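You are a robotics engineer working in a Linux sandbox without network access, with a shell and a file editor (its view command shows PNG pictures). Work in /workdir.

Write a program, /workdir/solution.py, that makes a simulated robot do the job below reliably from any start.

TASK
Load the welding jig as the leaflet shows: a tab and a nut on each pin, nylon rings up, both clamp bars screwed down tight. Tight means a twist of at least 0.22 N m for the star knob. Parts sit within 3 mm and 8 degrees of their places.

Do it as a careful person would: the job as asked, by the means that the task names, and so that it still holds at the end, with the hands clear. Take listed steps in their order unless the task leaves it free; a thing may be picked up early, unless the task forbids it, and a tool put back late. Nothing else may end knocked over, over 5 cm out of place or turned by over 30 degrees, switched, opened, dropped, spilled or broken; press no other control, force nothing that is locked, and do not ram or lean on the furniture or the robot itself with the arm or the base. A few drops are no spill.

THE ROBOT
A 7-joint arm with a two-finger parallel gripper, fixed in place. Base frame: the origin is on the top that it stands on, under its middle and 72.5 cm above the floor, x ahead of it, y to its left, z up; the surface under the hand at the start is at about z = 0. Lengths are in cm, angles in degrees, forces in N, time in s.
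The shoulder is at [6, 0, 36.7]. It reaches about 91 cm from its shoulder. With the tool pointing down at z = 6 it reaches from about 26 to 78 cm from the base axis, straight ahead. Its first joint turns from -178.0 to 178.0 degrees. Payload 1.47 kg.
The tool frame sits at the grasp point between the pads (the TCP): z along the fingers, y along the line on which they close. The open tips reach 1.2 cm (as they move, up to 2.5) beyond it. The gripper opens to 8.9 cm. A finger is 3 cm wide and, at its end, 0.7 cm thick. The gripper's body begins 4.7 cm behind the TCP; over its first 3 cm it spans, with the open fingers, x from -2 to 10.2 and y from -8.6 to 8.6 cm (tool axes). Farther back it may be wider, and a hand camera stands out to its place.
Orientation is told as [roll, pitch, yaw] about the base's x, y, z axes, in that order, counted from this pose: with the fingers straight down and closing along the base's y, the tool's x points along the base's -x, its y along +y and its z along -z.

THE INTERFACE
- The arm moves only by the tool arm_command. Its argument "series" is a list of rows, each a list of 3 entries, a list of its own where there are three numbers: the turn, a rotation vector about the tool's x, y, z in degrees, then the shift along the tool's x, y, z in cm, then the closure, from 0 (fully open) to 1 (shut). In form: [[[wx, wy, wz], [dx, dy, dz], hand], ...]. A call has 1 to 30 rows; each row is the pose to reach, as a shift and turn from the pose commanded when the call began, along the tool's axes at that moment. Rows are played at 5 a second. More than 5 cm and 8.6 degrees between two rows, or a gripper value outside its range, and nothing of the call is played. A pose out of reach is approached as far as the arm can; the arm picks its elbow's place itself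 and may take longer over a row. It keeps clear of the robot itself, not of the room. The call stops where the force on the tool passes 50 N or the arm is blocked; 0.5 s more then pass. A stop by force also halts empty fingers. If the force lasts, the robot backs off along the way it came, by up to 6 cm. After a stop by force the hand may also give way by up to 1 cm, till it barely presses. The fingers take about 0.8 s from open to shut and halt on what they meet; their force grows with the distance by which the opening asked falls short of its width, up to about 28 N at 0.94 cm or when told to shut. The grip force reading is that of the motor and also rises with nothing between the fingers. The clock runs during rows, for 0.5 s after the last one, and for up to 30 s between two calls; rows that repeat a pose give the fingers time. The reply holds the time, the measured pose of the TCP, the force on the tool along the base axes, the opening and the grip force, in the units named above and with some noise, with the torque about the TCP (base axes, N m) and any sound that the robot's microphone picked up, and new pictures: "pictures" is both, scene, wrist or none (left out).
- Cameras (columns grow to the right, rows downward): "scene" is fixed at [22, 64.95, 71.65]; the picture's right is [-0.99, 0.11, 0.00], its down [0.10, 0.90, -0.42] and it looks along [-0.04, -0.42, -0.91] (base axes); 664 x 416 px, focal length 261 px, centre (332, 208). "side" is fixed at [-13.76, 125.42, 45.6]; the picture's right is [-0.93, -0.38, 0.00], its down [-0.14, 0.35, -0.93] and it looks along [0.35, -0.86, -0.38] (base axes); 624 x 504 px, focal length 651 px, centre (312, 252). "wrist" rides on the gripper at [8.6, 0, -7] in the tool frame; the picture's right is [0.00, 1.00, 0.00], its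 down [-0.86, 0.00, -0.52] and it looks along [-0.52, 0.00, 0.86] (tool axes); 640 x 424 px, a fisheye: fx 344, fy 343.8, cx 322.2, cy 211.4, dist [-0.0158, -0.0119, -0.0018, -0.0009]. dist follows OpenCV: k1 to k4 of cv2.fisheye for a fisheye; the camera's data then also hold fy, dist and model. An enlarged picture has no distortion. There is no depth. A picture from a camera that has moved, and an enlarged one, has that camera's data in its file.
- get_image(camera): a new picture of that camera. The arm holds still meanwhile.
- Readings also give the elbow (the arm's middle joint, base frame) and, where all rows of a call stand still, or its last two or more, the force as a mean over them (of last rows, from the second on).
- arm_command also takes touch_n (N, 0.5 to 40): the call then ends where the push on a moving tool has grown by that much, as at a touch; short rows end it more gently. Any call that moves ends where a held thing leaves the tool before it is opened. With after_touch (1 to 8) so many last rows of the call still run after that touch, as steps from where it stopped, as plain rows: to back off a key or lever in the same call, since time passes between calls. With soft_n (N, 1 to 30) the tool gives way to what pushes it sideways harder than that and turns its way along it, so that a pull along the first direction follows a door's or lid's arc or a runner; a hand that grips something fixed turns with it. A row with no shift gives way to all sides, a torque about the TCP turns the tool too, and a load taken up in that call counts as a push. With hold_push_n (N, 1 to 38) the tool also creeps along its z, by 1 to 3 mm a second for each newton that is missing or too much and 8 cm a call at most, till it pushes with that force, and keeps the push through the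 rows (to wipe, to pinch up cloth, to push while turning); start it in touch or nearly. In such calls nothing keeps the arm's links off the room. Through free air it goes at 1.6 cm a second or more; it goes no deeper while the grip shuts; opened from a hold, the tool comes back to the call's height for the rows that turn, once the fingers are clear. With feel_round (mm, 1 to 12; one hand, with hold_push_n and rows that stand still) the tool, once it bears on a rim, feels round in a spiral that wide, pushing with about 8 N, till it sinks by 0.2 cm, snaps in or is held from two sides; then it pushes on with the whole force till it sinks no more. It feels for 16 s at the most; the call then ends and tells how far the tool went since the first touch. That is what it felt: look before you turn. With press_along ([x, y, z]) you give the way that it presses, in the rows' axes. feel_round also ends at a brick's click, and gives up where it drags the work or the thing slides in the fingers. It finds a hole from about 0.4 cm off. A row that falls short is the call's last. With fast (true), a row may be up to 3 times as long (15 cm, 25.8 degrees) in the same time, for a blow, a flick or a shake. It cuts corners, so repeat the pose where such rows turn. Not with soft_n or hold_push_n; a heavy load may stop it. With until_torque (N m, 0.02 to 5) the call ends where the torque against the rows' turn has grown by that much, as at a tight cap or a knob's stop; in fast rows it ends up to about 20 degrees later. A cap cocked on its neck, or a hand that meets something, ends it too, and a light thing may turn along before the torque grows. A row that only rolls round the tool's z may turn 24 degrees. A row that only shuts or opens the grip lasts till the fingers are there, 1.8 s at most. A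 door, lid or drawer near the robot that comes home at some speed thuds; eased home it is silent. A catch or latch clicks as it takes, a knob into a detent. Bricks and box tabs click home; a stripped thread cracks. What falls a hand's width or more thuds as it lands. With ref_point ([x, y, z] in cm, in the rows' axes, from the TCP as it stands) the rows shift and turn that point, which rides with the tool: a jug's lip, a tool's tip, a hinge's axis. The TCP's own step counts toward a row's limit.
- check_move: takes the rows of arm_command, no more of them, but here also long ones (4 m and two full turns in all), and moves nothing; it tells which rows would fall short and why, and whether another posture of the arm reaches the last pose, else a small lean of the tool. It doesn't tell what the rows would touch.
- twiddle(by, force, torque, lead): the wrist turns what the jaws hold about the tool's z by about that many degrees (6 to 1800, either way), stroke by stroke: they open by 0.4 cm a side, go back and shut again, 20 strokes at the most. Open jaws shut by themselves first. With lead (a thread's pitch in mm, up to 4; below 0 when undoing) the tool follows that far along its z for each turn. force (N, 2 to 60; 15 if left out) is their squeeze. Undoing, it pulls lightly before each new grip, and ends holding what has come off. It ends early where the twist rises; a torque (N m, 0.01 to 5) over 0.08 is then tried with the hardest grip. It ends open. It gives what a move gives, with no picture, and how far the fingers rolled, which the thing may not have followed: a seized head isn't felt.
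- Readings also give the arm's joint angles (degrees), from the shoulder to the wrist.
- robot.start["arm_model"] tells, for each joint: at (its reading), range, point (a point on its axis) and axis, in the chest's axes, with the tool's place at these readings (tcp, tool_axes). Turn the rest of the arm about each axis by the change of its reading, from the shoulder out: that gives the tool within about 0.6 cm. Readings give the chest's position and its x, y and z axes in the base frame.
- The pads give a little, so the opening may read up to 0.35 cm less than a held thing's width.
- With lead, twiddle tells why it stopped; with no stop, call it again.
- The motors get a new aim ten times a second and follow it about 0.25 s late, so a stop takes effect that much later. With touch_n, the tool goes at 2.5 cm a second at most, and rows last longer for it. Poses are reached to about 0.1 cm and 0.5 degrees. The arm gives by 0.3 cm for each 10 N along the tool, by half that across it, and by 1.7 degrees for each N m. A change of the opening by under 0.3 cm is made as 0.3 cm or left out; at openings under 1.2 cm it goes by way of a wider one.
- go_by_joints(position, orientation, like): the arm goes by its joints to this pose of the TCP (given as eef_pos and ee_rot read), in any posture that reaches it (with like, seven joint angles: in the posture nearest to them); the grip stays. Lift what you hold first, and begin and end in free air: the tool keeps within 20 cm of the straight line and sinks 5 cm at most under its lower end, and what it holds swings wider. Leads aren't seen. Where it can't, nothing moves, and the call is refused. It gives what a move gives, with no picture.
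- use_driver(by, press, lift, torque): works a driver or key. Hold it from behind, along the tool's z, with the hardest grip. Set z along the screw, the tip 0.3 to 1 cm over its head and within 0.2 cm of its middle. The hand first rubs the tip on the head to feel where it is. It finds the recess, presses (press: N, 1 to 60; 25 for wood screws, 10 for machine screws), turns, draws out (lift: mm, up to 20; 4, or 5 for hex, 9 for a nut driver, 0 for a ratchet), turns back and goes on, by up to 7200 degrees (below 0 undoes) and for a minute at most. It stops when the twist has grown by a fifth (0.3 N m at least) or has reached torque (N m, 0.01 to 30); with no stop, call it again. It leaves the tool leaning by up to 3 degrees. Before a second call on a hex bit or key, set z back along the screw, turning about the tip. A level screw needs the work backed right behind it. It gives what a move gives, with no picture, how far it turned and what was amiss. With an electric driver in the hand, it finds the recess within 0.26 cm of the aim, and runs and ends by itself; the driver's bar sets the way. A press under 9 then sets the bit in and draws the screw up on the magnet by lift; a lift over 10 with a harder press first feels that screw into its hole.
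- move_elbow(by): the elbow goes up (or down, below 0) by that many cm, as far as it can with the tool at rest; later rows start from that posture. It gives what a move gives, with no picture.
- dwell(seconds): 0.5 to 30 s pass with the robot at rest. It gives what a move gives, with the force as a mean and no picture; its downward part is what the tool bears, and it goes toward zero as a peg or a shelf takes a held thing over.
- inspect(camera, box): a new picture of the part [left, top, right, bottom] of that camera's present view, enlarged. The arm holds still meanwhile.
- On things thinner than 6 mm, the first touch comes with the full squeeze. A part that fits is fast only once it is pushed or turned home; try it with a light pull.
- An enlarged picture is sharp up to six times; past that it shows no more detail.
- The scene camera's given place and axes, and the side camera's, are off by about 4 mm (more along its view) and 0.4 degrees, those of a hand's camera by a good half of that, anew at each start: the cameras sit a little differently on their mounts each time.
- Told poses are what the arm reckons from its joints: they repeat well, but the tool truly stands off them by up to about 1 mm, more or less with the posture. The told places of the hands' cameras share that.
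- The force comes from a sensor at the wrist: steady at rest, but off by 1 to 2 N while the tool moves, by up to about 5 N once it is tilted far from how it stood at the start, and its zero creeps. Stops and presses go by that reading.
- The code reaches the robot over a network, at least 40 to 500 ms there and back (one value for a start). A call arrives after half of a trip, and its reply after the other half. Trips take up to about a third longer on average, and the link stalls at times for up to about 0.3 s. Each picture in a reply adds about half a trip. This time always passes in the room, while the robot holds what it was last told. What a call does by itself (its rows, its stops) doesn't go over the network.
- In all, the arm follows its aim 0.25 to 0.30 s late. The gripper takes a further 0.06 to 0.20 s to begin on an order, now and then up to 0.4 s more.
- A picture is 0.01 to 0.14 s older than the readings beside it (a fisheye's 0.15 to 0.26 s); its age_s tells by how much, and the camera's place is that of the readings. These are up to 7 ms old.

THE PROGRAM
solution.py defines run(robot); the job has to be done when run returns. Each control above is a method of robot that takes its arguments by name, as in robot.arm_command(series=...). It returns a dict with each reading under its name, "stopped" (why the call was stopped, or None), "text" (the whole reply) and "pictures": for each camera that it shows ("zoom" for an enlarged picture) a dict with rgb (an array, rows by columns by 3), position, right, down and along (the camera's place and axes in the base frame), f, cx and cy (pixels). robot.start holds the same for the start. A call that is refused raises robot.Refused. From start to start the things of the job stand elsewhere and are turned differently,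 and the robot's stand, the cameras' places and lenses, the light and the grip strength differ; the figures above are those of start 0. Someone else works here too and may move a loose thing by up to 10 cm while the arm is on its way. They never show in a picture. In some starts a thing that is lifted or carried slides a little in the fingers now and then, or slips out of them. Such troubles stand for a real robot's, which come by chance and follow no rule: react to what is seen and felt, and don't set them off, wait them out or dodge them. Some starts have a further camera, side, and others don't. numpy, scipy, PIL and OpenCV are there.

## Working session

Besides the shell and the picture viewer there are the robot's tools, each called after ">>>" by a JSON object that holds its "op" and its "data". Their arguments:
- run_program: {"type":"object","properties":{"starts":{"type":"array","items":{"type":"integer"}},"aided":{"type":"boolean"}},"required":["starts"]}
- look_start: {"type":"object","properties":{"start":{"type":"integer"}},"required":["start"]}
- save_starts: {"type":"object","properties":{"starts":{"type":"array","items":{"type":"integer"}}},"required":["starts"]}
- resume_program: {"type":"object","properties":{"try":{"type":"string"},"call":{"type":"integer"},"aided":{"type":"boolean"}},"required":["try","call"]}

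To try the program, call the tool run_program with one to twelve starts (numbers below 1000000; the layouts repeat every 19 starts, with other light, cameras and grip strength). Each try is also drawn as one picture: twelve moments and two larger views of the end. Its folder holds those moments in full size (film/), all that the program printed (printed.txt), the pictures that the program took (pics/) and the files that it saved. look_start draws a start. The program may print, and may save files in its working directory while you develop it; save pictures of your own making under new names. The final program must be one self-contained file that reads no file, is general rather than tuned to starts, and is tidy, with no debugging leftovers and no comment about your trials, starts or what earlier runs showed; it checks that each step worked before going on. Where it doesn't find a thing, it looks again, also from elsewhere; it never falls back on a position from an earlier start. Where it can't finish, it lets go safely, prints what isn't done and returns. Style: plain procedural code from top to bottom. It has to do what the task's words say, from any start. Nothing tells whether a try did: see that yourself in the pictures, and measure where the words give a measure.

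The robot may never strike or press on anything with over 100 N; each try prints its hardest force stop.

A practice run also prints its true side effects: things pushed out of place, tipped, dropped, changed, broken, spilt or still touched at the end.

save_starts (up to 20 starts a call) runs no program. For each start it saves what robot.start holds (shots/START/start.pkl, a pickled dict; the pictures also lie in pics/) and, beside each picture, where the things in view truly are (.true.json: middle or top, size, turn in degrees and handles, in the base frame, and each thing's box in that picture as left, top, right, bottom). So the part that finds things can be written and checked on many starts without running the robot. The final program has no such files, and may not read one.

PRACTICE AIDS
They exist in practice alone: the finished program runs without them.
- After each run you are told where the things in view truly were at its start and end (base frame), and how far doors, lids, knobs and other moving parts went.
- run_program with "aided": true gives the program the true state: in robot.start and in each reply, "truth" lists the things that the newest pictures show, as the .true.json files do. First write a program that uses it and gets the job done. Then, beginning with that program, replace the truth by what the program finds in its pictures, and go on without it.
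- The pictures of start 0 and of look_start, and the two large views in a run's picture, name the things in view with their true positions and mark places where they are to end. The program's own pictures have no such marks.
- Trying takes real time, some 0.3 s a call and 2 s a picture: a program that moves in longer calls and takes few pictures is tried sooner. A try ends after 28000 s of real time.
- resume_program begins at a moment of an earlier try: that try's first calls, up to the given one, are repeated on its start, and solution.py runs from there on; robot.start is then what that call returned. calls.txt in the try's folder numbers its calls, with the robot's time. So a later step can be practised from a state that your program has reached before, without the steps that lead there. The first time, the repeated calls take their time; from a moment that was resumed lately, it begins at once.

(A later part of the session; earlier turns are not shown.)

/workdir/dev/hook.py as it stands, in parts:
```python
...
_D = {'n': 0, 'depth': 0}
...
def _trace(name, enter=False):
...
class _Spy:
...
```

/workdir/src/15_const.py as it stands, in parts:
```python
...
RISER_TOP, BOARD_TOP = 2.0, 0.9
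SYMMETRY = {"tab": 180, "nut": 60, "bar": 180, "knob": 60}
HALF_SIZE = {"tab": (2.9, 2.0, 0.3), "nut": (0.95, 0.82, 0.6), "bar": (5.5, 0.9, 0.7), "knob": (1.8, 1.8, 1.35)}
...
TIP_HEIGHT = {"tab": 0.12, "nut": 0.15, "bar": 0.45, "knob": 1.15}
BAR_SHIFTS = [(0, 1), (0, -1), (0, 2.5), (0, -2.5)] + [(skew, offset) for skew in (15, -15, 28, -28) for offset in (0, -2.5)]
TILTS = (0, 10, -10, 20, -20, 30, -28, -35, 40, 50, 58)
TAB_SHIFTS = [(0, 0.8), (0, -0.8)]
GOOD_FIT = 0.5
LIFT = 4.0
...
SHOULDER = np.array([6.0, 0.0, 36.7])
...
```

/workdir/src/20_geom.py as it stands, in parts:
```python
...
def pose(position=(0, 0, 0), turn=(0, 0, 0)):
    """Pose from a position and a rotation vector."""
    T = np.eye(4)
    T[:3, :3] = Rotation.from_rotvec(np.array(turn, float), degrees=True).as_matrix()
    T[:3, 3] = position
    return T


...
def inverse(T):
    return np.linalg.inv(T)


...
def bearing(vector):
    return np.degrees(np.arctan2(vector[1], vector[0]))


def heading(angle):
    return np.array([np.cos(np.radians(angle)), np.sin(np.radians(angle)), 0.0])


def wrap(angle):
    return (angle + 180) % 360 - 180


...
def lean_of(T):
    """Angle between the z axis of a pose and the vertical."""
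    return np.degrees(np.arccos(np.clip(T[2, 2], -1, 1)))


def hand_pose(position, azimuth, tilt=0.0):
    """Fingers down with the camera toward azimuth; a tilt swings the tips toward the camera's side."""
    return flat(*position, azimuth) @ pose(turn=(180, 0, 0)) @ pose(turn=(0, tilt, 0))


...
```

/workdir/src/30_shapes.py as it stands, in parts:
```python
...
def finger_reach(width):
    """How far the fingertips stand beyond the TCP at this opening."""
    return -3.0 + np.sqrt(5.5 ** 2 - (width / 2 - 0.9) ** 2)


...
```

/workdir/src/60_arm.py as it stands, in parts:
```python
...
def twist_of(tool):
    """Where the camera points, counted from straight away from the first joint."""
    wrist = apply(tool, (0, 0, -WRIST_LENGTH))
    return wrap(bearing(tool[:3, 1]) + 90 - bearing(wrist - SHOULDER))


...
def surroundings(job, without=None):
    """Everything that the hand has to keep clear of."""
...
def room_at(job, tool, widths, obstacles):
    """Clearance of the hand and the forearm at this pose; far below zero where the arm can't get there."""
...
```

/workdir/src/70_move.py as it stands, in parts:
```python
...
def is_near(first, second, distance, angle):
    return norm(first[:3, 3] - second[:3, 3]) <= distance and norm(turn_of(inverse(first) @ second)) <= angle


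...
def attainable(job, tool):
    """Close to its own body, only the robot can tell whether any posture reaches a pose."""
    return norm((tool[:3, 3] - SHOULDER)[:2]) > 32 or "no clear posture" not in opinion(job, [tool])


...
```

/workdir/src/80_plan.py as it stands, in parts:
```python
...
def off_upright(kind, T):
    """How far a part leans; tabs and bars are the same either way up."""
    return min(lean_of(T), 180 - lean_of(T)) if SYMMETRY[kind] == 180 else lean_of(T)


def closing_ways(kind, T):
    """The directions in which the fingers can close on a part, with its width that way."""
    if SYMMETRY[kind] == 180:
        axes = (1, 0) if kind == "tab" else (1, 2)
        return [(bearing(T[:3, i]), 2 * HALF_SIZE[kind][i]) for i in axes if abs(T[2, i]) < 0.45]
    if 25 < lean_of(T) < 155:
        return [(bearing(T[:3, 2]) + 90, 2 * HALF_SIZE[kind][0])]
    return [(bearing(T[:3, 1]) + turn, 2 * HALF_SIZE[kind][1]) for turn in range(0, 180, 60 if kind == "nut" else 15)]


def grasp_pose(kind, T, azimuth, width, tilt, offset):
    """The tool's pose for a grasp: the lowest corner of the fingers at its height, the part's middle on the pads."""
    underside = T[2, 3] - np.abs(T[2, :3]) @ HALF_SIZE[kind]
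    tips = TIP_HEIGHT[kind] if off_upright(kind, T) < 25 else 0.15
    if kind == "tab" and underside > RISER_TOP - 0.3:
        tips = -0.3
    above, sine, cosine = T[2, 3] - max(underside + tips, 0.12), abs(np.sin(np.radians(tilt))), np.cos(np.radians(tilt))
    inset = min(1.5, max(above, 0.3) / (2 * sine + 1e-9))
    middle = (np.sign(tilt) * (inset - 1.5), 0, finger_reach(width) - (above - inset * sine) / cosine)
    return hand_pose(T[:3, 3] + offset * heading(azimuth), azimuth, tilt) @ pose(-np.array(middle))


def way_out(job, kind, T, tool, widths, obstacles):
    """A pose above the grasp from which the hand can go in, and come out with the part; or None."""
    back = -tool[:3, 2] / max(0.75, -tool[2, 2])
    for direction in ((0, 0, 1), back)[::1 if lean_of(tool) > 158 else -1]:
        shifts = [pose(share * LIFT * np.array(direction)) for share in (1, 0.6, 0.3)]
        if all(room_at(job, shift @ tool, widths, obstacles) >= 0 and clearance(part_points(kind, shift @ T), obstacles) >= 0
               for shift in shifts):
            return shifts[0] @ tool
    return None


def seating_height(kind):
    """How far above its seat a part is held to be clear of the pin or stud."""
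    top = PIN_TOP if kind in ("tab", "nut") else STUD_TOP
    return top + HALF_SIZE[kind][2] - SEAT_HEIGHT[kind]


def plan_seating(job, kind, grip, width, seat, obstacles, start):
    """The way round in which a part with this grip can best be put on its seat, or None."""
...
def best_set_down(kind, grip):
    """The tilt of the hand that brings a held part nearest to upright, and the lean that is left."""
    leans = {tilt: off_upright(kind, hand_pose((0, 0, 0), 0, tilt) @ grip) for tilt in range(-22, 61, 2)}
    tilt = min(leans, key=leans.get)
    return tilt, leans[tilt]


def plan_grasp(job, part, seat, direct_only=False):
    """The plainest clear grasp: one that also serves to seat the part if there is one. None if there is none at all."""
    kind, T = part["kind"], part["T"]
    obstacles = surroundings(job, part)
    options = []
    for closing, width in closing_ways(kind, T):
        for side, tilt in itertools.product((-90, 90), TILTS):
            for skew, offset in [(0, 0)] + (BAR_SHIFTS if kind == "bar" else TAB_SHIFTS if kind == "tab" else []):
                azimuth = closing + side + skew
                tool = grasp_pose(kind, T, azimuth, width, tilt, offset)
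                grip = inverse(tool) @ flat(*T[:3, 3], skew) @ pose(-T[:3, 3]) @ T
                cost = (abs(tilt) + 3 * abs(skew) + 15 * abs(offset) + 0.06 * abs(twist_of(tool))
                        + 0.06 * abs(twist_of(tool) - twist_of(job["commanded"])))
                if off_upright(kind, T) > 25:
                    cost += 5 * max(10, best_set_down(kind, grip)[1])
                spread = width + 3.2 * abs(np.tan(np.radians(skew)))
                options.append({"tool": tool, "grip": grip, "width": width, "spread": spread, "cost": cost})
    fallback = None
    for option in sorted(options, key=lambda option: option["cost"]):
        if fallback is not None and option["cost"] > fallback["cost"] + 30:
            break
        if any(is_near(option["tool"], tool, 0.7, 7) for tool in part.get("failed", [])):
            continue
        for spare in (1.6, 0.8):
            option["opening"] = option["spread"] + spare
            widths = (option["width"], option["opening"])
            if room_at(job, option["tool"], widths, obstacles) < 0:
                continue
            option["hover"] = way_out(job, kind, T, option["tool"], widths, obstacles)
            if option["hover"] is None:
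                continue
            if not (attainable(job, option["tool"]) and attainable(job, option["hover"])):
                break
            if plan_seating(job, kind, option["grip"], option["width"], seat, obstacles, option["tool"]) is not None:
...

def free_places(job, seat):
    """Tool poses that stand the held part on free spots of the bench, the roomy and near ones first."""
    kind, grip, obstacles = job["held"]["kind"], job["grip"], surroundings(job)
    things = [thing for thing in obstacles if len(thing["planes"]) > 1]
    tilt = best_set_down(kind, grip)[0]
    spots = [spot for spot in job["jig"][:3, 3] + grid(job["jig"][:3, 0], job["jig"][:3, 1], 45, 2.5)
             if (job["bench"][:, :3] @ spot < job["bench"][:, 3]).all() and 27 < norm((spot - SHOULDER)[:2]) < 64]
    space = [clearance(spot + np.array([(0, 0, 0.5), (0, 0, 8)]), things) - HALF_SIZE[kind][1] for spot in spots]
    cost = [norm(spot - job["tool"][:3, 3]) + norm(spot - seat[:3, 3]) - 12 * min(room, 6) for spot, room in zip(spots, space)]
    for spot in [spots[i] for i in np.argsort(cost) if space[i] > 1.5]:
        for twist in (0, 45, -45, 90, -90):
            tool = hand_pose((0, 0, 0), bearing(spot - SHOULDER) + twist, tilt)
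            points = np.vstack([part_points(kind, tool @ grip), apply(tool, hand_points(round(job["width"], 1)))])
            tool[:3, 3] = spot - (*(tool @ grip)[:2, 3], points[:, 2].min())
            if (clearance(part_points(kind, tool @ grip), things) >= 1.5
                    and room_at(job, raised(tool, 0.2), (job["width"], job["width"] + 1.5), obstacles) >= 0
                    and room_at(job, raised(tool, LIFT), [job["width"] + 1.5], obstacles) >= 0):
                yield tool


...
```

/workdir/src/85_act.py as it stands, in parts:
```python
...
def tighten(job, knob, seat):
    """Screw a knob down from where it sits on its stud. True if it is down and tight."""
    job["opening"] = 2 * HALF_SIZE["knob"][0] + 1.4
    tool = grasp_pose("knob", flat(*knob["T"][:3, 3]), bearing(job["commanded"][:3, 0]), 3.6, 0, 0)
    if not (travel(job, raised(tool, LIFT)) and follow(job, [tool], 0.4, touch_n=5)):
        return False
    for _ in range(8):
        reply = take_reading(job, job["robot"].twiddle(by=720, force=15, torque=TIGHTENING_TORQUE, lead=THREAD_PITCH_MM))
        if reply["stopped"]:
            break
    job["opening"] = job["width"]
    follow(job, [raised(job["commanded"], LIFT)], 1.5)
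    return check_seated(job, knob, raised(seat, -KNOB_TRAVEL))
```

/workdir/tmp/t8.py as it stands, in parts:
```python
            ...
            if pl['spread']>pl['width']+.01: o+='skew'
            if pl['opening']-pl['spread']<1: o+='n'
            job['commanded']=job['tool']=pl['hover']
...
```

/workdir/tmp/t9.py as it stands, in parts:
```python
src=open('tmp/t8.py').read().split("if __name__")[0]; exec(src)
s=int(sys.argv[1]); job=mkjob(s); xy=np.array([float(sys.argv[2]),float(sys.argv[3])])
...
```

View /workdir/runs/011_start3/pics/000_scene.png

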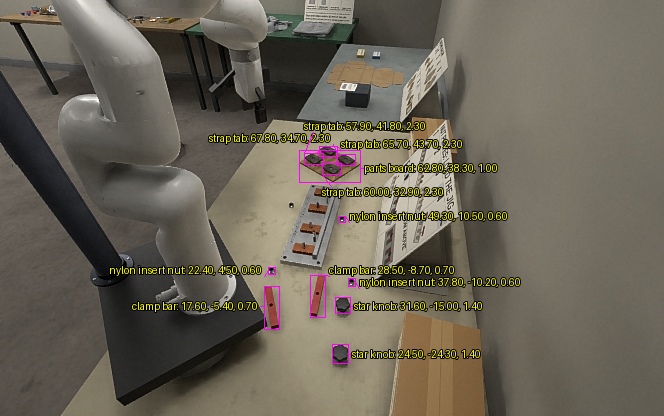

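View /workdir/runs/011_start3/pics/000_side.png

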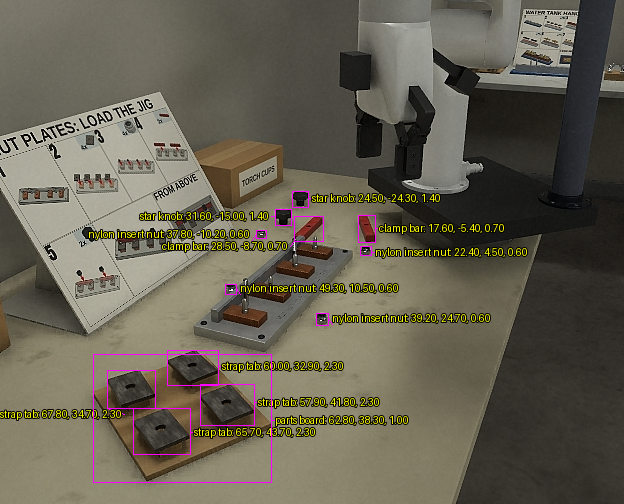

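```bash
cd /workdir && python3 - <<'E'
def sub(f,a,b,n=1):
    s=open(f).read(); assert s.count(a)>=1,(f,a); open(f,'w').write(s.replace(a,b) if n==0 else s.replace(a,b,n))
s=open('src/15_const.py').read()
i=s.index('BAR_SHIFTS'); j=s.index('GOOD_FIT')
s=s[:i]+'''TILTS = (0, 10, -10, 20, -20, 30, -28, -35, -40, 40, 50, 58)
SKEWS = {"tab": (0,), "nut": (0, 15, -15), "bar": (0, 15, -15, 28, -28), "knob": (0,)}
ROLLS = {"tab": (0,), "nut": (0, 8, -8), "bar": (0, 12, -12, 20, -20), "knob": (0, 12, -12, 20, -20)}
OFFSETS = {"tab": (0, 0.8, -0.8), "nut": (0, 0.7, -0.7), "bar": (0, 1, -1, 2.5, -2.5, 4, -4), "knob": (0,)}
'''+s[j:]
open('src/15_const.py','w').write(s)
s=open('src/80_plan.py').read()
i=s.index('def closing_ways'); j=s.index('def way_out')
s=s[:i]+'''def closing_ways(kind, T):
    """The directions in which the fingers can close on a part: (bearing, width, extra cost)."""
    sizes = 2 * np.array(HALF_SIZE[kind])
    if SYMMETRY[kind] == 180:
        return [(bearing(T[:3, i]), sizes[i], 0) for i in ((1, 0) if kind == "tab" else (1, 2)) if abs(T[2, i]) < 0.45]
    if 25 < lean_of(T) < 155:
        return [(bearing(T[:3, 2]) + 90, sizes[0], 0)]
    if kind == "knob":
        return [(turn, sizes[0], 0) for turn in range(0, 180, 15)]
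    return [(bearing(T[:3, i]) + turn, sizes[i], cost) for i, cost in ((1, 0), (0, 35)) for turn in (0, 60, 120)]


def grasp_pose(kind, T, azimuth, width, tilt=0, roll=0, offset=0):
    """The tool's pose for a grasp: the lowest corner of the fingers at its height, the part's middle on the pads."""
    underside = T[2, 3] - np.abs(T[2, :3]) @ HALF_SIZE[kind]
    tips = TIP_HEIGHT[kind] if off_upright(kind, T) < 25 else 0.15
    if kind == "tab" and underside > RISER_TOP - 0.3:
        tips = -0.3
    above = T[2, 3] - max(underside + tips, 0.12 + (width / 2 + 1.5) * abs(np.sin(np.radians(roll))))
    sine, cosine = abs(np.sin(np.radians(tilt))), np.cos(np.radians(tilt))
    inset = min(1.5, max(above, 0.3) / (2 * sine + 1e-9))
    middle = (np.sign(tilt) * (inset - 1.5), 0, finger_reach(width) - (above - inset * sine) / cosine)
    return hand_pose(T[:3, 3] + offset * heading(azimuth), azimuth) @ pose(turn=(roll, 0, 0)) @ pose(turn=(0, tilt, 0)) @ pose(-np.array(middle))


def grasps(job, kind, T):
    """Ways to take a part, the plainest first. Fingers that close askew or rolled turn the part as they meet it."""
    outward, twist_now = bearing(T[:3, 3] - SHOULDER), twist_of(job["commanded"])
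    ways = []
    for (closing, width, cost), side, tilt in itertools.product(closing_ways(kind, T), (-90, 90), TILTS):
        twist = wrap(closing + side - outward)
        cost += abs(tilt) + 0.06 * (abs(twist) + abs(twist - twist_now))
        if off_upright(kind, T) > 25:
            cost += 5 * max(10, best_set_down(kind, inverse(hand_pose(T[:3, 3], closing + side, tilt)) @ T)[1])
        ways += [(cost + 3 * abs(skew) + 5 * abs(roll) + 15 * abs(offset), closing + side, width, tilt, skew, roll, offset)
                 for skew, roll, offset in itertools.product(SKEWS[kind], ROLLS[kind], OFFSETS[kind])]
    for cost, azimuth, width, tilt, skew, roll, offset in sorted(ways):
        grip = inverse(grasp_pose(kind, T, azimuth, width, tilt, 0, offset)) @ T
        spread = width + (0.3 if kind == "nut" and skew else 3.2 * abs(np.tan(np.radians(skew))))
        yield {"tool": grasp_pose(kind, T, azimuth + skew, width, tilt, roll, offset), "grip": grip, "cost": cost, "width": width,
               "spread": spread + 2 * HALF_SIZE[kind][2] * abs(np.sin(np.radians(roll))), "square": roll == 0}


'''+s[j:]
i=s.index('def plan_grasp'); j=s.index('def free_places')
s=s[:i]+'''def plan_grasp(job, part, seat, direct_only=False):
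    """The plainest clear grasp: one that also serves to seat the part if there is one. None if there is none at all."""
    kind, T = part["kind"], part["T"]
    obstacles = surroundings(job, part)
    fallback = None
    for grasp in grasps(job, kind, T):
        tool = grasp["tool"]
        if fallback is not None and grasp["cost"] > fallback["cost"] + 30 or direct_only and grasp["cost"] > 45:
            break
        if any(is_near(tool, other, 0.7, 7) for other in part.get("failed", [])):
            continue
        for spare in (1.6, 0.8):
            grasp["opening"] = grasp["spread"] + spare
            widths = (grasp["opening"], grasp["width"])
            grasp["hover"] = way_out(job, kind, T, tool, widths, obstacles)
            if grasp["hover"] is not None:
                break
        if grasp["hover"] is None or not (attainable(job, tool) and attainable(job, grasp["hover"])):
            continue
        if grasp["square"] and plan_seating(job, kind, grasp["grip"], grasp["width"], seat, obstacles, tool) is not None:
            return grasp
        fallback = fallback or grasp
    return None if direct_only else fallback


'''+s[j:]
s=s.replace('''    back = -tool[:3, 2] / max(0.75, -tool[2, 2])
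''','''    if room_at(job, tool, widths, obstacles) < 0:
        return None
    back = -tool[:3, 2] / max(0.75, -tool[2, 2])
''')
open('src/80_plan.py','w').write(s)
sub('src/85_act.py','3.6, 0, 0)','3.6)')
sub('tmp/t8.py',"            if pl['opening']","            if not pl['square']: o+='ROLL'; d=None\n            o+='(%d)'%pl['cost'] if pl['cost']>45 else ''\n            if pl['opening']")
E
timeout 500 python3 tmp/t8.py
```

```text
0 t0 t0 t-35 t20S[  5. -13.] n0 n0 n0 n-10 b0 b0 k0 k0 3s
1 t0 t0 t20S[ -2. -13.] t20S[ -2. -13.] n0 n0 n0 n0 b-20 b0 k0 k-10 3s
2 t0 t0 t0 t0 n0 n-10 n0 n0 b0 b0 k-20 k0 1s
3 t0 t0 t0 t20 n0 n20 n-10 n0 b0 b-35skew(152) k0 k0 4s
4 t0 t0 t0 t0 n0 n0n n0 n-35 b0 b0 k0 k0 0s
5 t0 t0 t-20 t0 n0 n0 n0 n0 b0 b-35skew(127) k0 k0 8s
6 t0 t0 t0 t-20 n0 n0 n0 n0 b0 b0 k0 k0 1s
7 t0 t0 t0 t0 n0 n0 n0 n0 b0 b0 k0 k0 0s
8 t-10 t0 t0 t0 n-10 n0 n0 n0 b0 b0 k0 k0 0s
9 t0 t0 t0 t-20 n0 n0 n0 n0 b0 b-20 k0 k10 1s
10 t0 t0 t-10 t-10 n0 n0 n-10 n-10 b0 b-10 k0 k-10 2s
11 t0 t10 t20 tab:NONE[ 74.5 -38.3] n0 n0 n0 n0 b0 b0 k-10 k-28 2s
12 t0 t0 t20 t30S[ -5. -13.] n0 n0 n0 n20 b0 b-35skew(121) k0 k0 3s
13 t0 t0 t0 t30 n0 n0 n0 n0 b0 b-20 k0 k0 1s
14 t-20 t0 t-10 t0 n0 n0 n0 n30 b0 b0 k0 k0 1s
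15 t0 t20 t0 t20S[-15. -15.] n0 n0 n0 n0 b0 b0 k0 k-20 2s
16 t0 t20 t20S[-10.  12.] t30S[ 13. -15.] n0 n0 n0 n0 b0 b0 k0 k-10 4s
17 t0 t0 t0 t20 n0 n0 n-10 n0 b0 b0 k0 k0 1s
18 t0 t0 t20S[-15. -13.] t20S[-17. -13.] n0 n0 n0 n-35(46) b0 b0 k10 k-20 3s
```

```bash
cd /workdir && cat > dev/tail.py <<'E'
for _n in ('find_jig','survey','calibrate','straighten_arm','fill','pick','put_on_seat','set_down','tighten','lower_on_seat','lose','seek_parts','travel','look_at','final_check','take_off'): _trace(_n,True)
for _n in ('identify','plan_grasp','look_again','check_grip','jig_correction','check_seated','plan_set_down','find_cartons','fit_leaflet','fit_part','still_held'): _trace(_n)
_run = run
def run(robot):
    try: _run(_Spy(robot))
    finally:
        j = _D.get('job')
        if j:
            _pk.dump({k: v for k, v in j.items() if k not in ('robot', 'reply', 'lens')}, open('job.pkl', 'wb'))
            print('clock', j['reply']['clock'], 'views', _D['n'])
E
cat > dev/build.sh <<'E'
#!/bin/sh
cd /workdir
if [ "$1" = final ]; then cat src/*.py > solution.py; else cat src/*.py dev/hook.py dev/tail.py $1 > solution.py; fi
python3 -c "import ast;ast.parse(open('solution.py').read())" && wc -l solution.py
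E
chmod +x dev/build.sh; dev/build.sh; grep -n "TILTS\|def grasps" src/*.py
```

```text
1462 solution.py
src/15_const.py:20:TILTS = (0, 10, -10, 20, -20, 30, -28, -35, -40, 40, 50, 58)
src/80_plan.py:33:def grasps(job, kind, T):
src/80_plan.py:37:    for (closing, width, cost), side, tilt in itertools.product(closing_ways(kind, T), (-90, 90), TILTS):
```

>>> {"op": "run_program", "data": {"starts": [7,2], "aided": true}}

```text
start 7: the program ran to its end; ended at 247 s after 163 calls; force stops 0; side effects: none; picture: runs/012_start7/film.png
truly, at the start (base frame, cm): strap tab middle [54.8, 24.0, 2.3], turned -47.0 degrees; nylon insert nut middle [21.0, -26.5, 0.6], turned -84.0 degrees; strap tab middle [60.8, 17.1, 2.3], turned -52.0 degrees; nylon insert nut middle [30.9, -33.1, 0.6], turned 178.0 degrees; strap tab middle [48.7, 18.8, 2.3], turned -50.0 degrees; nylon insert nut middle [27.7, 5.4, 0.6], turned 121.0 degrees; strap tab middle [54.7, 11.9, 2.3], turned -46.0 degrees; nylon insert nut middle [20.0, -16.2, 0.6], turned 34.0 degrees; clamp bar middle [45.0, -11.0, 0.7], turned -126.0 degrees; clamp bar middle [13.4, -26.7, 0.7], turned 141.0 degrees; star knob middle [8.3, -39.0, 1.4], turned -115.0 degrees; star knob middle [31.2, -18.7, 1.4], turned 157.0 degrees; leaflet middle [57.9, -18.8, 13.3], turned -140.0 degrees; carton of torch cups middle [28.6, -54.1, 4.5], turned -139.0 degrees
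truly, at the end (base frame, cm): strap tab middle [30.8, 13.8, 2.0], turned -151.0 degrees; nylon insert nut middle [21.0, -26.5, 0.6], turned -84.0 degrees; strap tab middle [31.2, -3.5, 3.1], turned -44.0 degrees; nylon insert nut middle [30.9, -33.1, 0.6], turned 178.0 degrees; strap tab middle [43.1, 8.5, 3.1], turned -45.0 degrees; nylon insert nut middle [27.7, 5.4, 0.6], turned 121.0 degrees; strap tab middle [37.5, 2.9, 3.1], turned -45.0 degrees; nylon insert nut middle [20.0, -16.2, 0.6], turned 34.0 degrees; clamp bar middle [45.0, -11.0, 0.7], turned -126.0 degrees; clamp bar middle [13.4, -26.7, 0.7], turned 141.0 degrees; star knob middle [8.3, -39.0, 1.4], turned -115.0 degrees; star knob middle [31.2, -18.7, 1.4], turned 157.0 degrees; parts board middle [54.7, 17.9, 1.0], turned -139.0 degrees
Not done: the tab at 12.5 cm along the jig isn't in place.
clock 246.7 views 61

start 2: the program ran to its end; ended at 732 s after 308 calls; force stops 0; side effects: none; picture: runs/012_start2/film.png
truly, at the start (base frame, cm): strap tab middle [62.8, 30.8, 2.3], turned -53.0 degrees; nylon insert nut middle [36.7, -13.8, 0.6], turned -37.0 degrees; strap tab middle [68.0, 23.2, 2.3], turned -58.0 degrees; nylon insert nut middle [32.3, 11.5, 0.6], turned -91.0 degrees; strap tab middle [56.2, 26.2, 2.3], turned -56.0 degrees; nylon insert nut middle [21.9, 7.5, 0.6], turned -112.0 degrees; strap tab middle [61.4, 18.7, 2.3], turned -52.0 degrees; nylon insert nut middle [23.5, -31.1, 0.6], turned -162.0 degrees; clamp bar middle [27.5, -16.7, 0.7], turned -128.0 degrees; clamp bar middle [31.7, -29.0, 0.7], turned -28.0 degrees; star knob middle [15.1, -23.6, 1.4], turned -158.0 degrees; star knob middle [18.7, -0.9, 1.4], turned 49.0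 degrees; leaflet middle [59.0, -15.2, 13.3], turned -129.0 degrees; carton of torch cups middle [35.7, -47.0, 4.5], turned -139.0 degrees
truly, at the end (base frame, cm): strap tab middle [32.6, -2.1, 3.1], turned 135.0 degrees; nylon insert nut middle [38.2, 3.5, 4.0], turned -14.0 degrees; strap tab middle [38.2, 3.5, 3.1], turned -45.0 degrees; nylon insert nut middle [50.3, 15.6, 4.0], turned -75.0 degrees; strap tab middle [44.5, 9.9, 3.1], turned -45.0 degrees; nylon insert nut middle [44.6, 10.0, 4.0], turned -134.0 degrees; strap tab middle [50.2, 15.5, 3.1], turned -45.0 degrees; nylon insert nut middle [32.6, -2.1, 4.0], turned -135.0 degrees; clamp bar middle [48.9, 11.3, 4.1], turned 45.0 degrees; clamp bar middle [36.8, -0.8, 4.1], turned 45.0 degrees; star knob middle [36.8, -0.7, 6.1], turned -106.0 degrees; star knob middle [48.8, 11.3, 6.1], turned 28.0 degrees; leaflet middle [59.0, -15.2, 13.3], turned -129.0 degrees; parts board middle [62.1, 24.7, 1.0], turned -145.0 degrees
The jig is loaded and both knobs are tight.
clock 732.0 views 72
```

```bash
cd /workdir && ls runs | tail -3; grep -n "> fill" runs/012_start7/log.txt; awk '/> fill/{n++} n>=4' runs/012_start7/log.txt | cut -c1-210 | head -90
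```

```text
011_start3
012_start2
012_start7
102:> fill tab [43.21 8.52 3.10 | az -45.0 lean 0.0]
177:> fill tab [37.56 2.87 3.10 | az -45.0 lean 0.0]
213:> fill tab [31.19 -3.50 3.10 | az -45.0 lean 0.0]
255:> fill tab [25.54 -9.16 3.10 | az -45.0 lean 0.0]
> fill tab [25.54 -9.16 3.10 | az -45.0 lean 0.0]
  > pick <tab [54.67 23.80 2.30 | az 133.0 lean 0.0]> [25.54 -9.16 3.10 | az -45.0 lean 0.0]
    - plan_grasp <tab [54.67 23.80 2.30 | az 133.0 lean 0.0]> [25.54 -9.16 3.10 | az -45.0 lean 0.0] => {tool: [54.67 23.80 4.09 | az 133.0 lean 0.0], grip: [0.00 0.00 1.79 | az -0.0 lean 0.0], cost: 8.60, widt
    > travel [54.67 23.80 8.09 | az 133.0 lean 0.0]
      . t158 [54.73 23.69 8.07 | az 133.1 lean 0.1] w5.57 F [0.1, -0.1, -0.1] M [0.02, 0.01, -0.01] J [155, -59, -121, 106, -63, 55, -69] 
    < travel  => True 
    * view38 f891
    - fit_part view38 tab ([54.67 23.80 2.30 | az 121.0 lean 0.0], [54.67 23.80 2.30 | az 122.5 lean 0.0], [54.67 23.80 2.30 | az 124.0 lean 0.0], [54.67 23.80 2.30 | az 125.5 lean 0.0], [54.67 23.80 2.30 | az 
    - look_again <tab [54.67 23.80 2.30 | az 133.0 lean 0.0]> => True 
    - plan_grasp <tab [54.84 24.06 2.30 | az 132.6 lean 0.0]> [25.54 -9.16 3.10 | az -45.0 lean 0.0] => {tool: [54.84 24.06 4.09 | az 132.6 lean 0.0], grip: [0.00 -0.00 1.79 | az 0.0 lean 0.0], cost: 6.42, widt
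    . t160 [54.88 23.95 8.06 | az 132.5 lean 0.1] w5.57 F [0.1, 0.0, 0.2] M [0.0, 0.01, 0.0] J [155, -59, -121, 105, -63, 55, -68] 
    . t163 [54.94 24.05 4.10 | az 132.6 lean 0.2] w5.57 F [-0.1, 0.1, 0.5] M [-0.03, -0.02, 0.0] J [158, -62, -125, 103, -66, 52, -67] 
    . t164 [54.90 24.04 4.06 | az 132.6 lean 0.2] w4.00 F [-0.1, -0.1, 0.3] M [0.03, -0.02, 0.0] J [158, -62, -125, 103, -66, 52, -67] 
    . t166 [54.89 24.02 8.18 | az 132.5 lean 0.3] w4.00 F [0.3, -0.1, -1.2] M [0.01, 0.04, 0.0] J [155, -59, -121, 105, -62, 55, -68] 
    - still_held  => True 
  < pick  => True 
  > put_on_seat [25.54 -9.16 3.10 | az -45.0 lean 0.0]
    > travel [25.48 -9.14 8.36 | az -45.0 lean 0.2]
      . t172 [29.08 -4.94 10.94 | az -22.9 lean 0.2] w4.00 F [0.8, 0.1, -1.1] M [0.01, 0.1, 0.0] J [38, -19, -66, 172, -49, 23, 43] 
      . t174 [25.47 -9.05 8.37 | az -45.2 lean 0.3] w4.00 F [0.1, 0.2, -1.0] M [-0.03, 0.01, 0.0] J [32, -8, -74, 175, -49, 10, 52] 
    < travel  => True 
    - still_held  => True 
    * view39 f829
    - check_grip  => True 
    * view40 f376
    - jig_correction [25.54 -9.16 3.10 | az -45.0 lean 0.0] => [-0.05 0.00 -0.02 | az 0.0 lean 0.0] 
    > lower_on_seat [25.49 -9.16 3.08 | az -45.0 lean 0.0]
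      . t176 [25.43 -9.15 7.61 | az -45.2 lean 1.3] w4.00 F [0.0, 0.1, -0.9] M [-0.01, 0.0, 0.0] J [46, -3, -83, 176, -32, 6, 40] 
      . t179 [26.18 -8.92 7.13 | az -45.1 lean 1.3] w4.00 F [0.2, 0.2, -1.2] M [-0.05, 0.02, 0.0] J [94, -3, -129, 175, -29, 3, 39] stopped in row 12: the force on the tool changed by as much as was asked; the 
      . t184 [25.78 -9.06 5.37 | az -45.3 lean 1.7] w1.59 F [0.3, -0.5, 1.7] M [0.04, 0.1, -0.04] J [131, -10, -173, 169, -64, 2, 67] stopped in row 15: the held thing left the tool; the commanded pose is now t
      . t185 [25.78 -9.06 5.37 | az -45.3 lean 1.6] w1.59 F [-1.1, 0.2, 4.7] M [0.03, 0.1, -0.03] J [131, -10, -173, 169, -64, 2, 67] stopped in row 1: the force on the tool changed by as much as was asked; the
    < lower_on_seat  => 0.49 
    - still_held  => True 
    . t188 [25.80 -9.05 8.42 | az -45.3 lean 1.7] w0.61 F [0.0, 0.1, -1.3] M [-0.02, 0.0, -0.01] J [46, -29, -94, 170, -75, 31, 71] 
  < put_on_seat  => False 
  > set_down [25.54 -9.16 3.10 | az -45.0 lean 0.0]
    - plan_grasp <tab [30.83 13.82 0.30 | az 29.3 lean 0.0]> [25.54 -9.16 3.10 | az -45.0 lean 0.0] direct_only=True => {tool: [30.83 13.82 2.51 | az 29.3 lean 0.0], grip: [0.00 -0.00 2.21 | az 0.0 lean 0.0], c
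    - plan_set_down [25.54 -9.16 3.10 | az -45.0 lean 0.0] => [30.87 13.79 2.52 | az 29.1 lean 2.0] 
    > travel [30.87 13.79 6.52 | az 29.1 lean 2.0]
      . t193 [30.83 13.80 6.45 | az 29.0 lean 2.1] w0.61 F [0.1, 0.5, -1.1] M [-0.09, -0.01, -0.01] J [133, -27, -120, 157, -68, 26, 48] 
    < travel  => True 
    - still_held  => True 
    . t194 [30.85 13.76 3.97 | az 29.0 lean 2.1] w0.61 F [0.3, -0.1, -0.9] M [0.0, 0.03, -0.01] J [140, -33, -129, 154, -79, 26, 56] 
    . t198 [30.88 13.78 2.57 | az 29.0 lean 2.1] w0.61 F [0.3, -0.1, -0.2] M [0.01, -0.01, -0.01] J [144, -36, -133, 152, -84, 26, 60] stopped in row 12: the force on the tool changed by as much as was asked; t
    - still_held  => True 
    . t199 [30.88 13.78 2.56 | az 29.0 lean 2.1] w2.09 F [-0.1, 0.0, 0.0] M [-0.02, -0.02, -0.01] J [144, -36, -133, 152, -84, 26, 60] 
    . t201 [30.89 13.82 6.60 | az 29.0 lean 2.1] w2.09 F [0.5, 0.1, -0.1] M [-0.02, 0.06, -0.01] J [133, -27, -119, 157, -68, 26, 48] 
  < set_down  => True 
  > pick <tab [30.84 13.81 0.30 | az 29.2 lean 0.0]> [25.54 -9.16 3.10 | az -45.0 lean 0.0]
    - plan_grasp <tab [30.84 13.81 0.30 | az 29.2 lean 0.0]> [25.54 -9.16 3.10 | az -45.0 lean 0.0] => {tool: [30.84 13.81 2.51 | az 29.2 lean 0.0], grip: [0.00 0.00 2.21 | az 0.0 lean 0.0], cost: 0.01, width: 
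    > travel [30.84 13.81 6.51 | az 29.2 lean 0.0]
      . t202 [30.80 13.86 6.50 | az 29.4 lean 0.2] w5.60 F [0.0, 0.1, 0.2] M [-0.03, -0.01, -0.01] J [134, -26, -121, 158, -73, 23, 52] 
    < travel  => True 
    * view41 f922
    - fit_part view41 tab ([30.84 13.81 0.30 | az 17.2 lean 0.0], [30.84 13.81 0.30 | az 18.7 lean 0.0], [30.84 13.81 0.30 | az 20.2 lean 0.0], [30.84 13.81 0.30 | az 21.7 lean 0.0], [30.84 13.81 0.30 | az 23.2
    - look_again <tab [30.84 13.81 0.30 | az 29.2 lean 0.0]> => False 
    > lose <tab [30.84 13.81 0.30 | az 29.2 lean 0.0]> [30.84 13.81  0.3 ]
      > seek_parts [30.84 13.81  0.  ]
        > look_at [30.84 13.81  0.  ] 26 12 None
          > travel [31.51 9.21 16.38 | az 99.1 lean 21.0]
            . t207 [31.46 9.26 16.39 | az 99.4 lean 20.9] w8.87 F [0.3, 0.2, -0.2] M [-0.02, 0.05, 0.01] J [70, -57, -83, 165, -54, 47, -57] 
          < travel  => True 
        < look_at  => True 
        * view42 f344
        * view43 f1457
        - fit_part view43 tab ([34.18 0.36 2.30 | az 126.0 lean 0.0], [34.18 0.36 2.30 | az 128.0 lean 0.0], [34.18 0.36 2.30 | az 130.0 lean 0.0], [34.18 0.36 2.30 | az 132.0 lean 0.0], [34.18 0.36 2.30 | az 1
        - fit_part view43 tab ([34.48 -0.83 0.30 | az 126.0 lean 0.0], [34.48 -0.83 0.30 | az 128.0 lean 0.0], [34.48 -0.83 0.30 | az 130.0 lean 0.0], [34.48 -0.83 0.30 | az 132.0 lean 0.0], [34.48 -0.83 0.30 |
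        - identify tab [34.18 0.36 2.30 | az 134.0 lean 0.0] True => None 
        * view44 f1424
        - fit_part view44 tab ([39.48 6.60 2.30 | az 127.1 lean 0.0], [39.48 6.60 2.30 | az 129.1 lean 0.0], [39.48 6.60 2.30 | az 131.1 lean 0.0], [39.48 6.60 2.30 | az 133.1 lean 0.0], [39.48 6.60 2.30 | az 1
        - fit_part view44 tab ([40.22 5.93 0.30 | az 127.1 lean 0.0], [40.22 5.93 0.30 | az 129.1 lean 0.0], [40.22 5.93 0.30 | az 131.1 lean 0.0], [40.22 5.93 0.30 | az 133.1 lean 0.0], [40.22 5.93 0.30 | az 1
        - identify tab [39.48 6.60 2.30 | az 135.1 lean 0.0] True => None 
        * view45 f737
        - fit_part view45 tab ([54.67 23.52 2.30 | az 117.6 lean 0.0], [54.67 23.52 2.30 | az 119.6 lean 0.0], [54.67 23.52 2.30 | az 121.6 lean 0.0], [54.67 23.52 2.30 | az 123.6 lean 0.0], [54.67 23.52 2.30 |
        - fit_part view45 tab ([56.67 24.25 0.30 | az 117.6 lean 0.0], [56.67 24.25 0.30 | az 119.6 lean 0.0], [56.67 24.25 0.30 | az 121.6 lean 0.0], [56.67 24.25 0.30 | az 123.6 lean 0.0], [56.67 24.25 0.30 |
        - identify tab [54.67 23.52 2.30 | az 125.6 lean 0.0] True => None 
        > look_at [26.43 19.24  0.  ] 22 12 (129.07)
          > travel [29.38 15.51 12.38 | az 129.1 lean 21.0]
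            . t212 [29.42 15.52 12.39 | az 129.3 lean 20.6] w8.87 F [0.1, 0.1, -0.1] M [0.0, 0.03, 0.01] J [99, -56, -96, 158, -58, 47, -70] 
          < travel  => True 
        < look_at  => True 
        * view46 f344
        * view47 f1233
        - fit_part view47 tab ([30.58 13.89 2.30 | az 43.6 lean 0.0], [30.58 13.89 2.30 | az 45.6 lean 0.0], [30.58 13.89 2.30 | az 47.6 lean 0.0], [30.58 13.89 2.30 | az 49.6 lean 0.0], [30.58 13.89 2.30 | az 
        - fit_part view47 tab ([31.05 13.30 0.30 | az 43.6 lean 0.0], [31.05 13.30 0.30 | az 45.6 lean 0.0], [31.05 13.30 0.30 | az 47.6 lean 0.0], [31.05 13.30 0.30 | az 49.6 lean 0.0], [31.05 13.30 0.30 | az 
        - identify tab [30.58 13.89 2.30 | az 51.6 lean 0.0] True => None 
        * view48 f1368
        - fit_part view48 tab ([30.52 14.27 2.30 | az 43.3 lean 0.0], [30.52 14.27 2.30 | az 45.3 lean 0.0], [30.52 14.27 2.30 | az 47.3 lean 0.0], [30.52 14.27 2.30 | az 49.3 lean 0.0], [30.52 14.27 2.30 | az 
        - fit_part view48 tab ([30.98 13.72 0.30 | az 43.3 lean 0.0], [30.98 13.72 0.30 | az 45.3 lean 0.0], [30.98 13.72 0.30 | az 47.3 lean 0.0], [30.98 13.72 0.30 | az 49.3 lean 0.0], [30.98 13.72 0.30 | az 
        - identify tab [30.98 13.72 0.30 | az 51.3 lean 0.0] True => None 
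```

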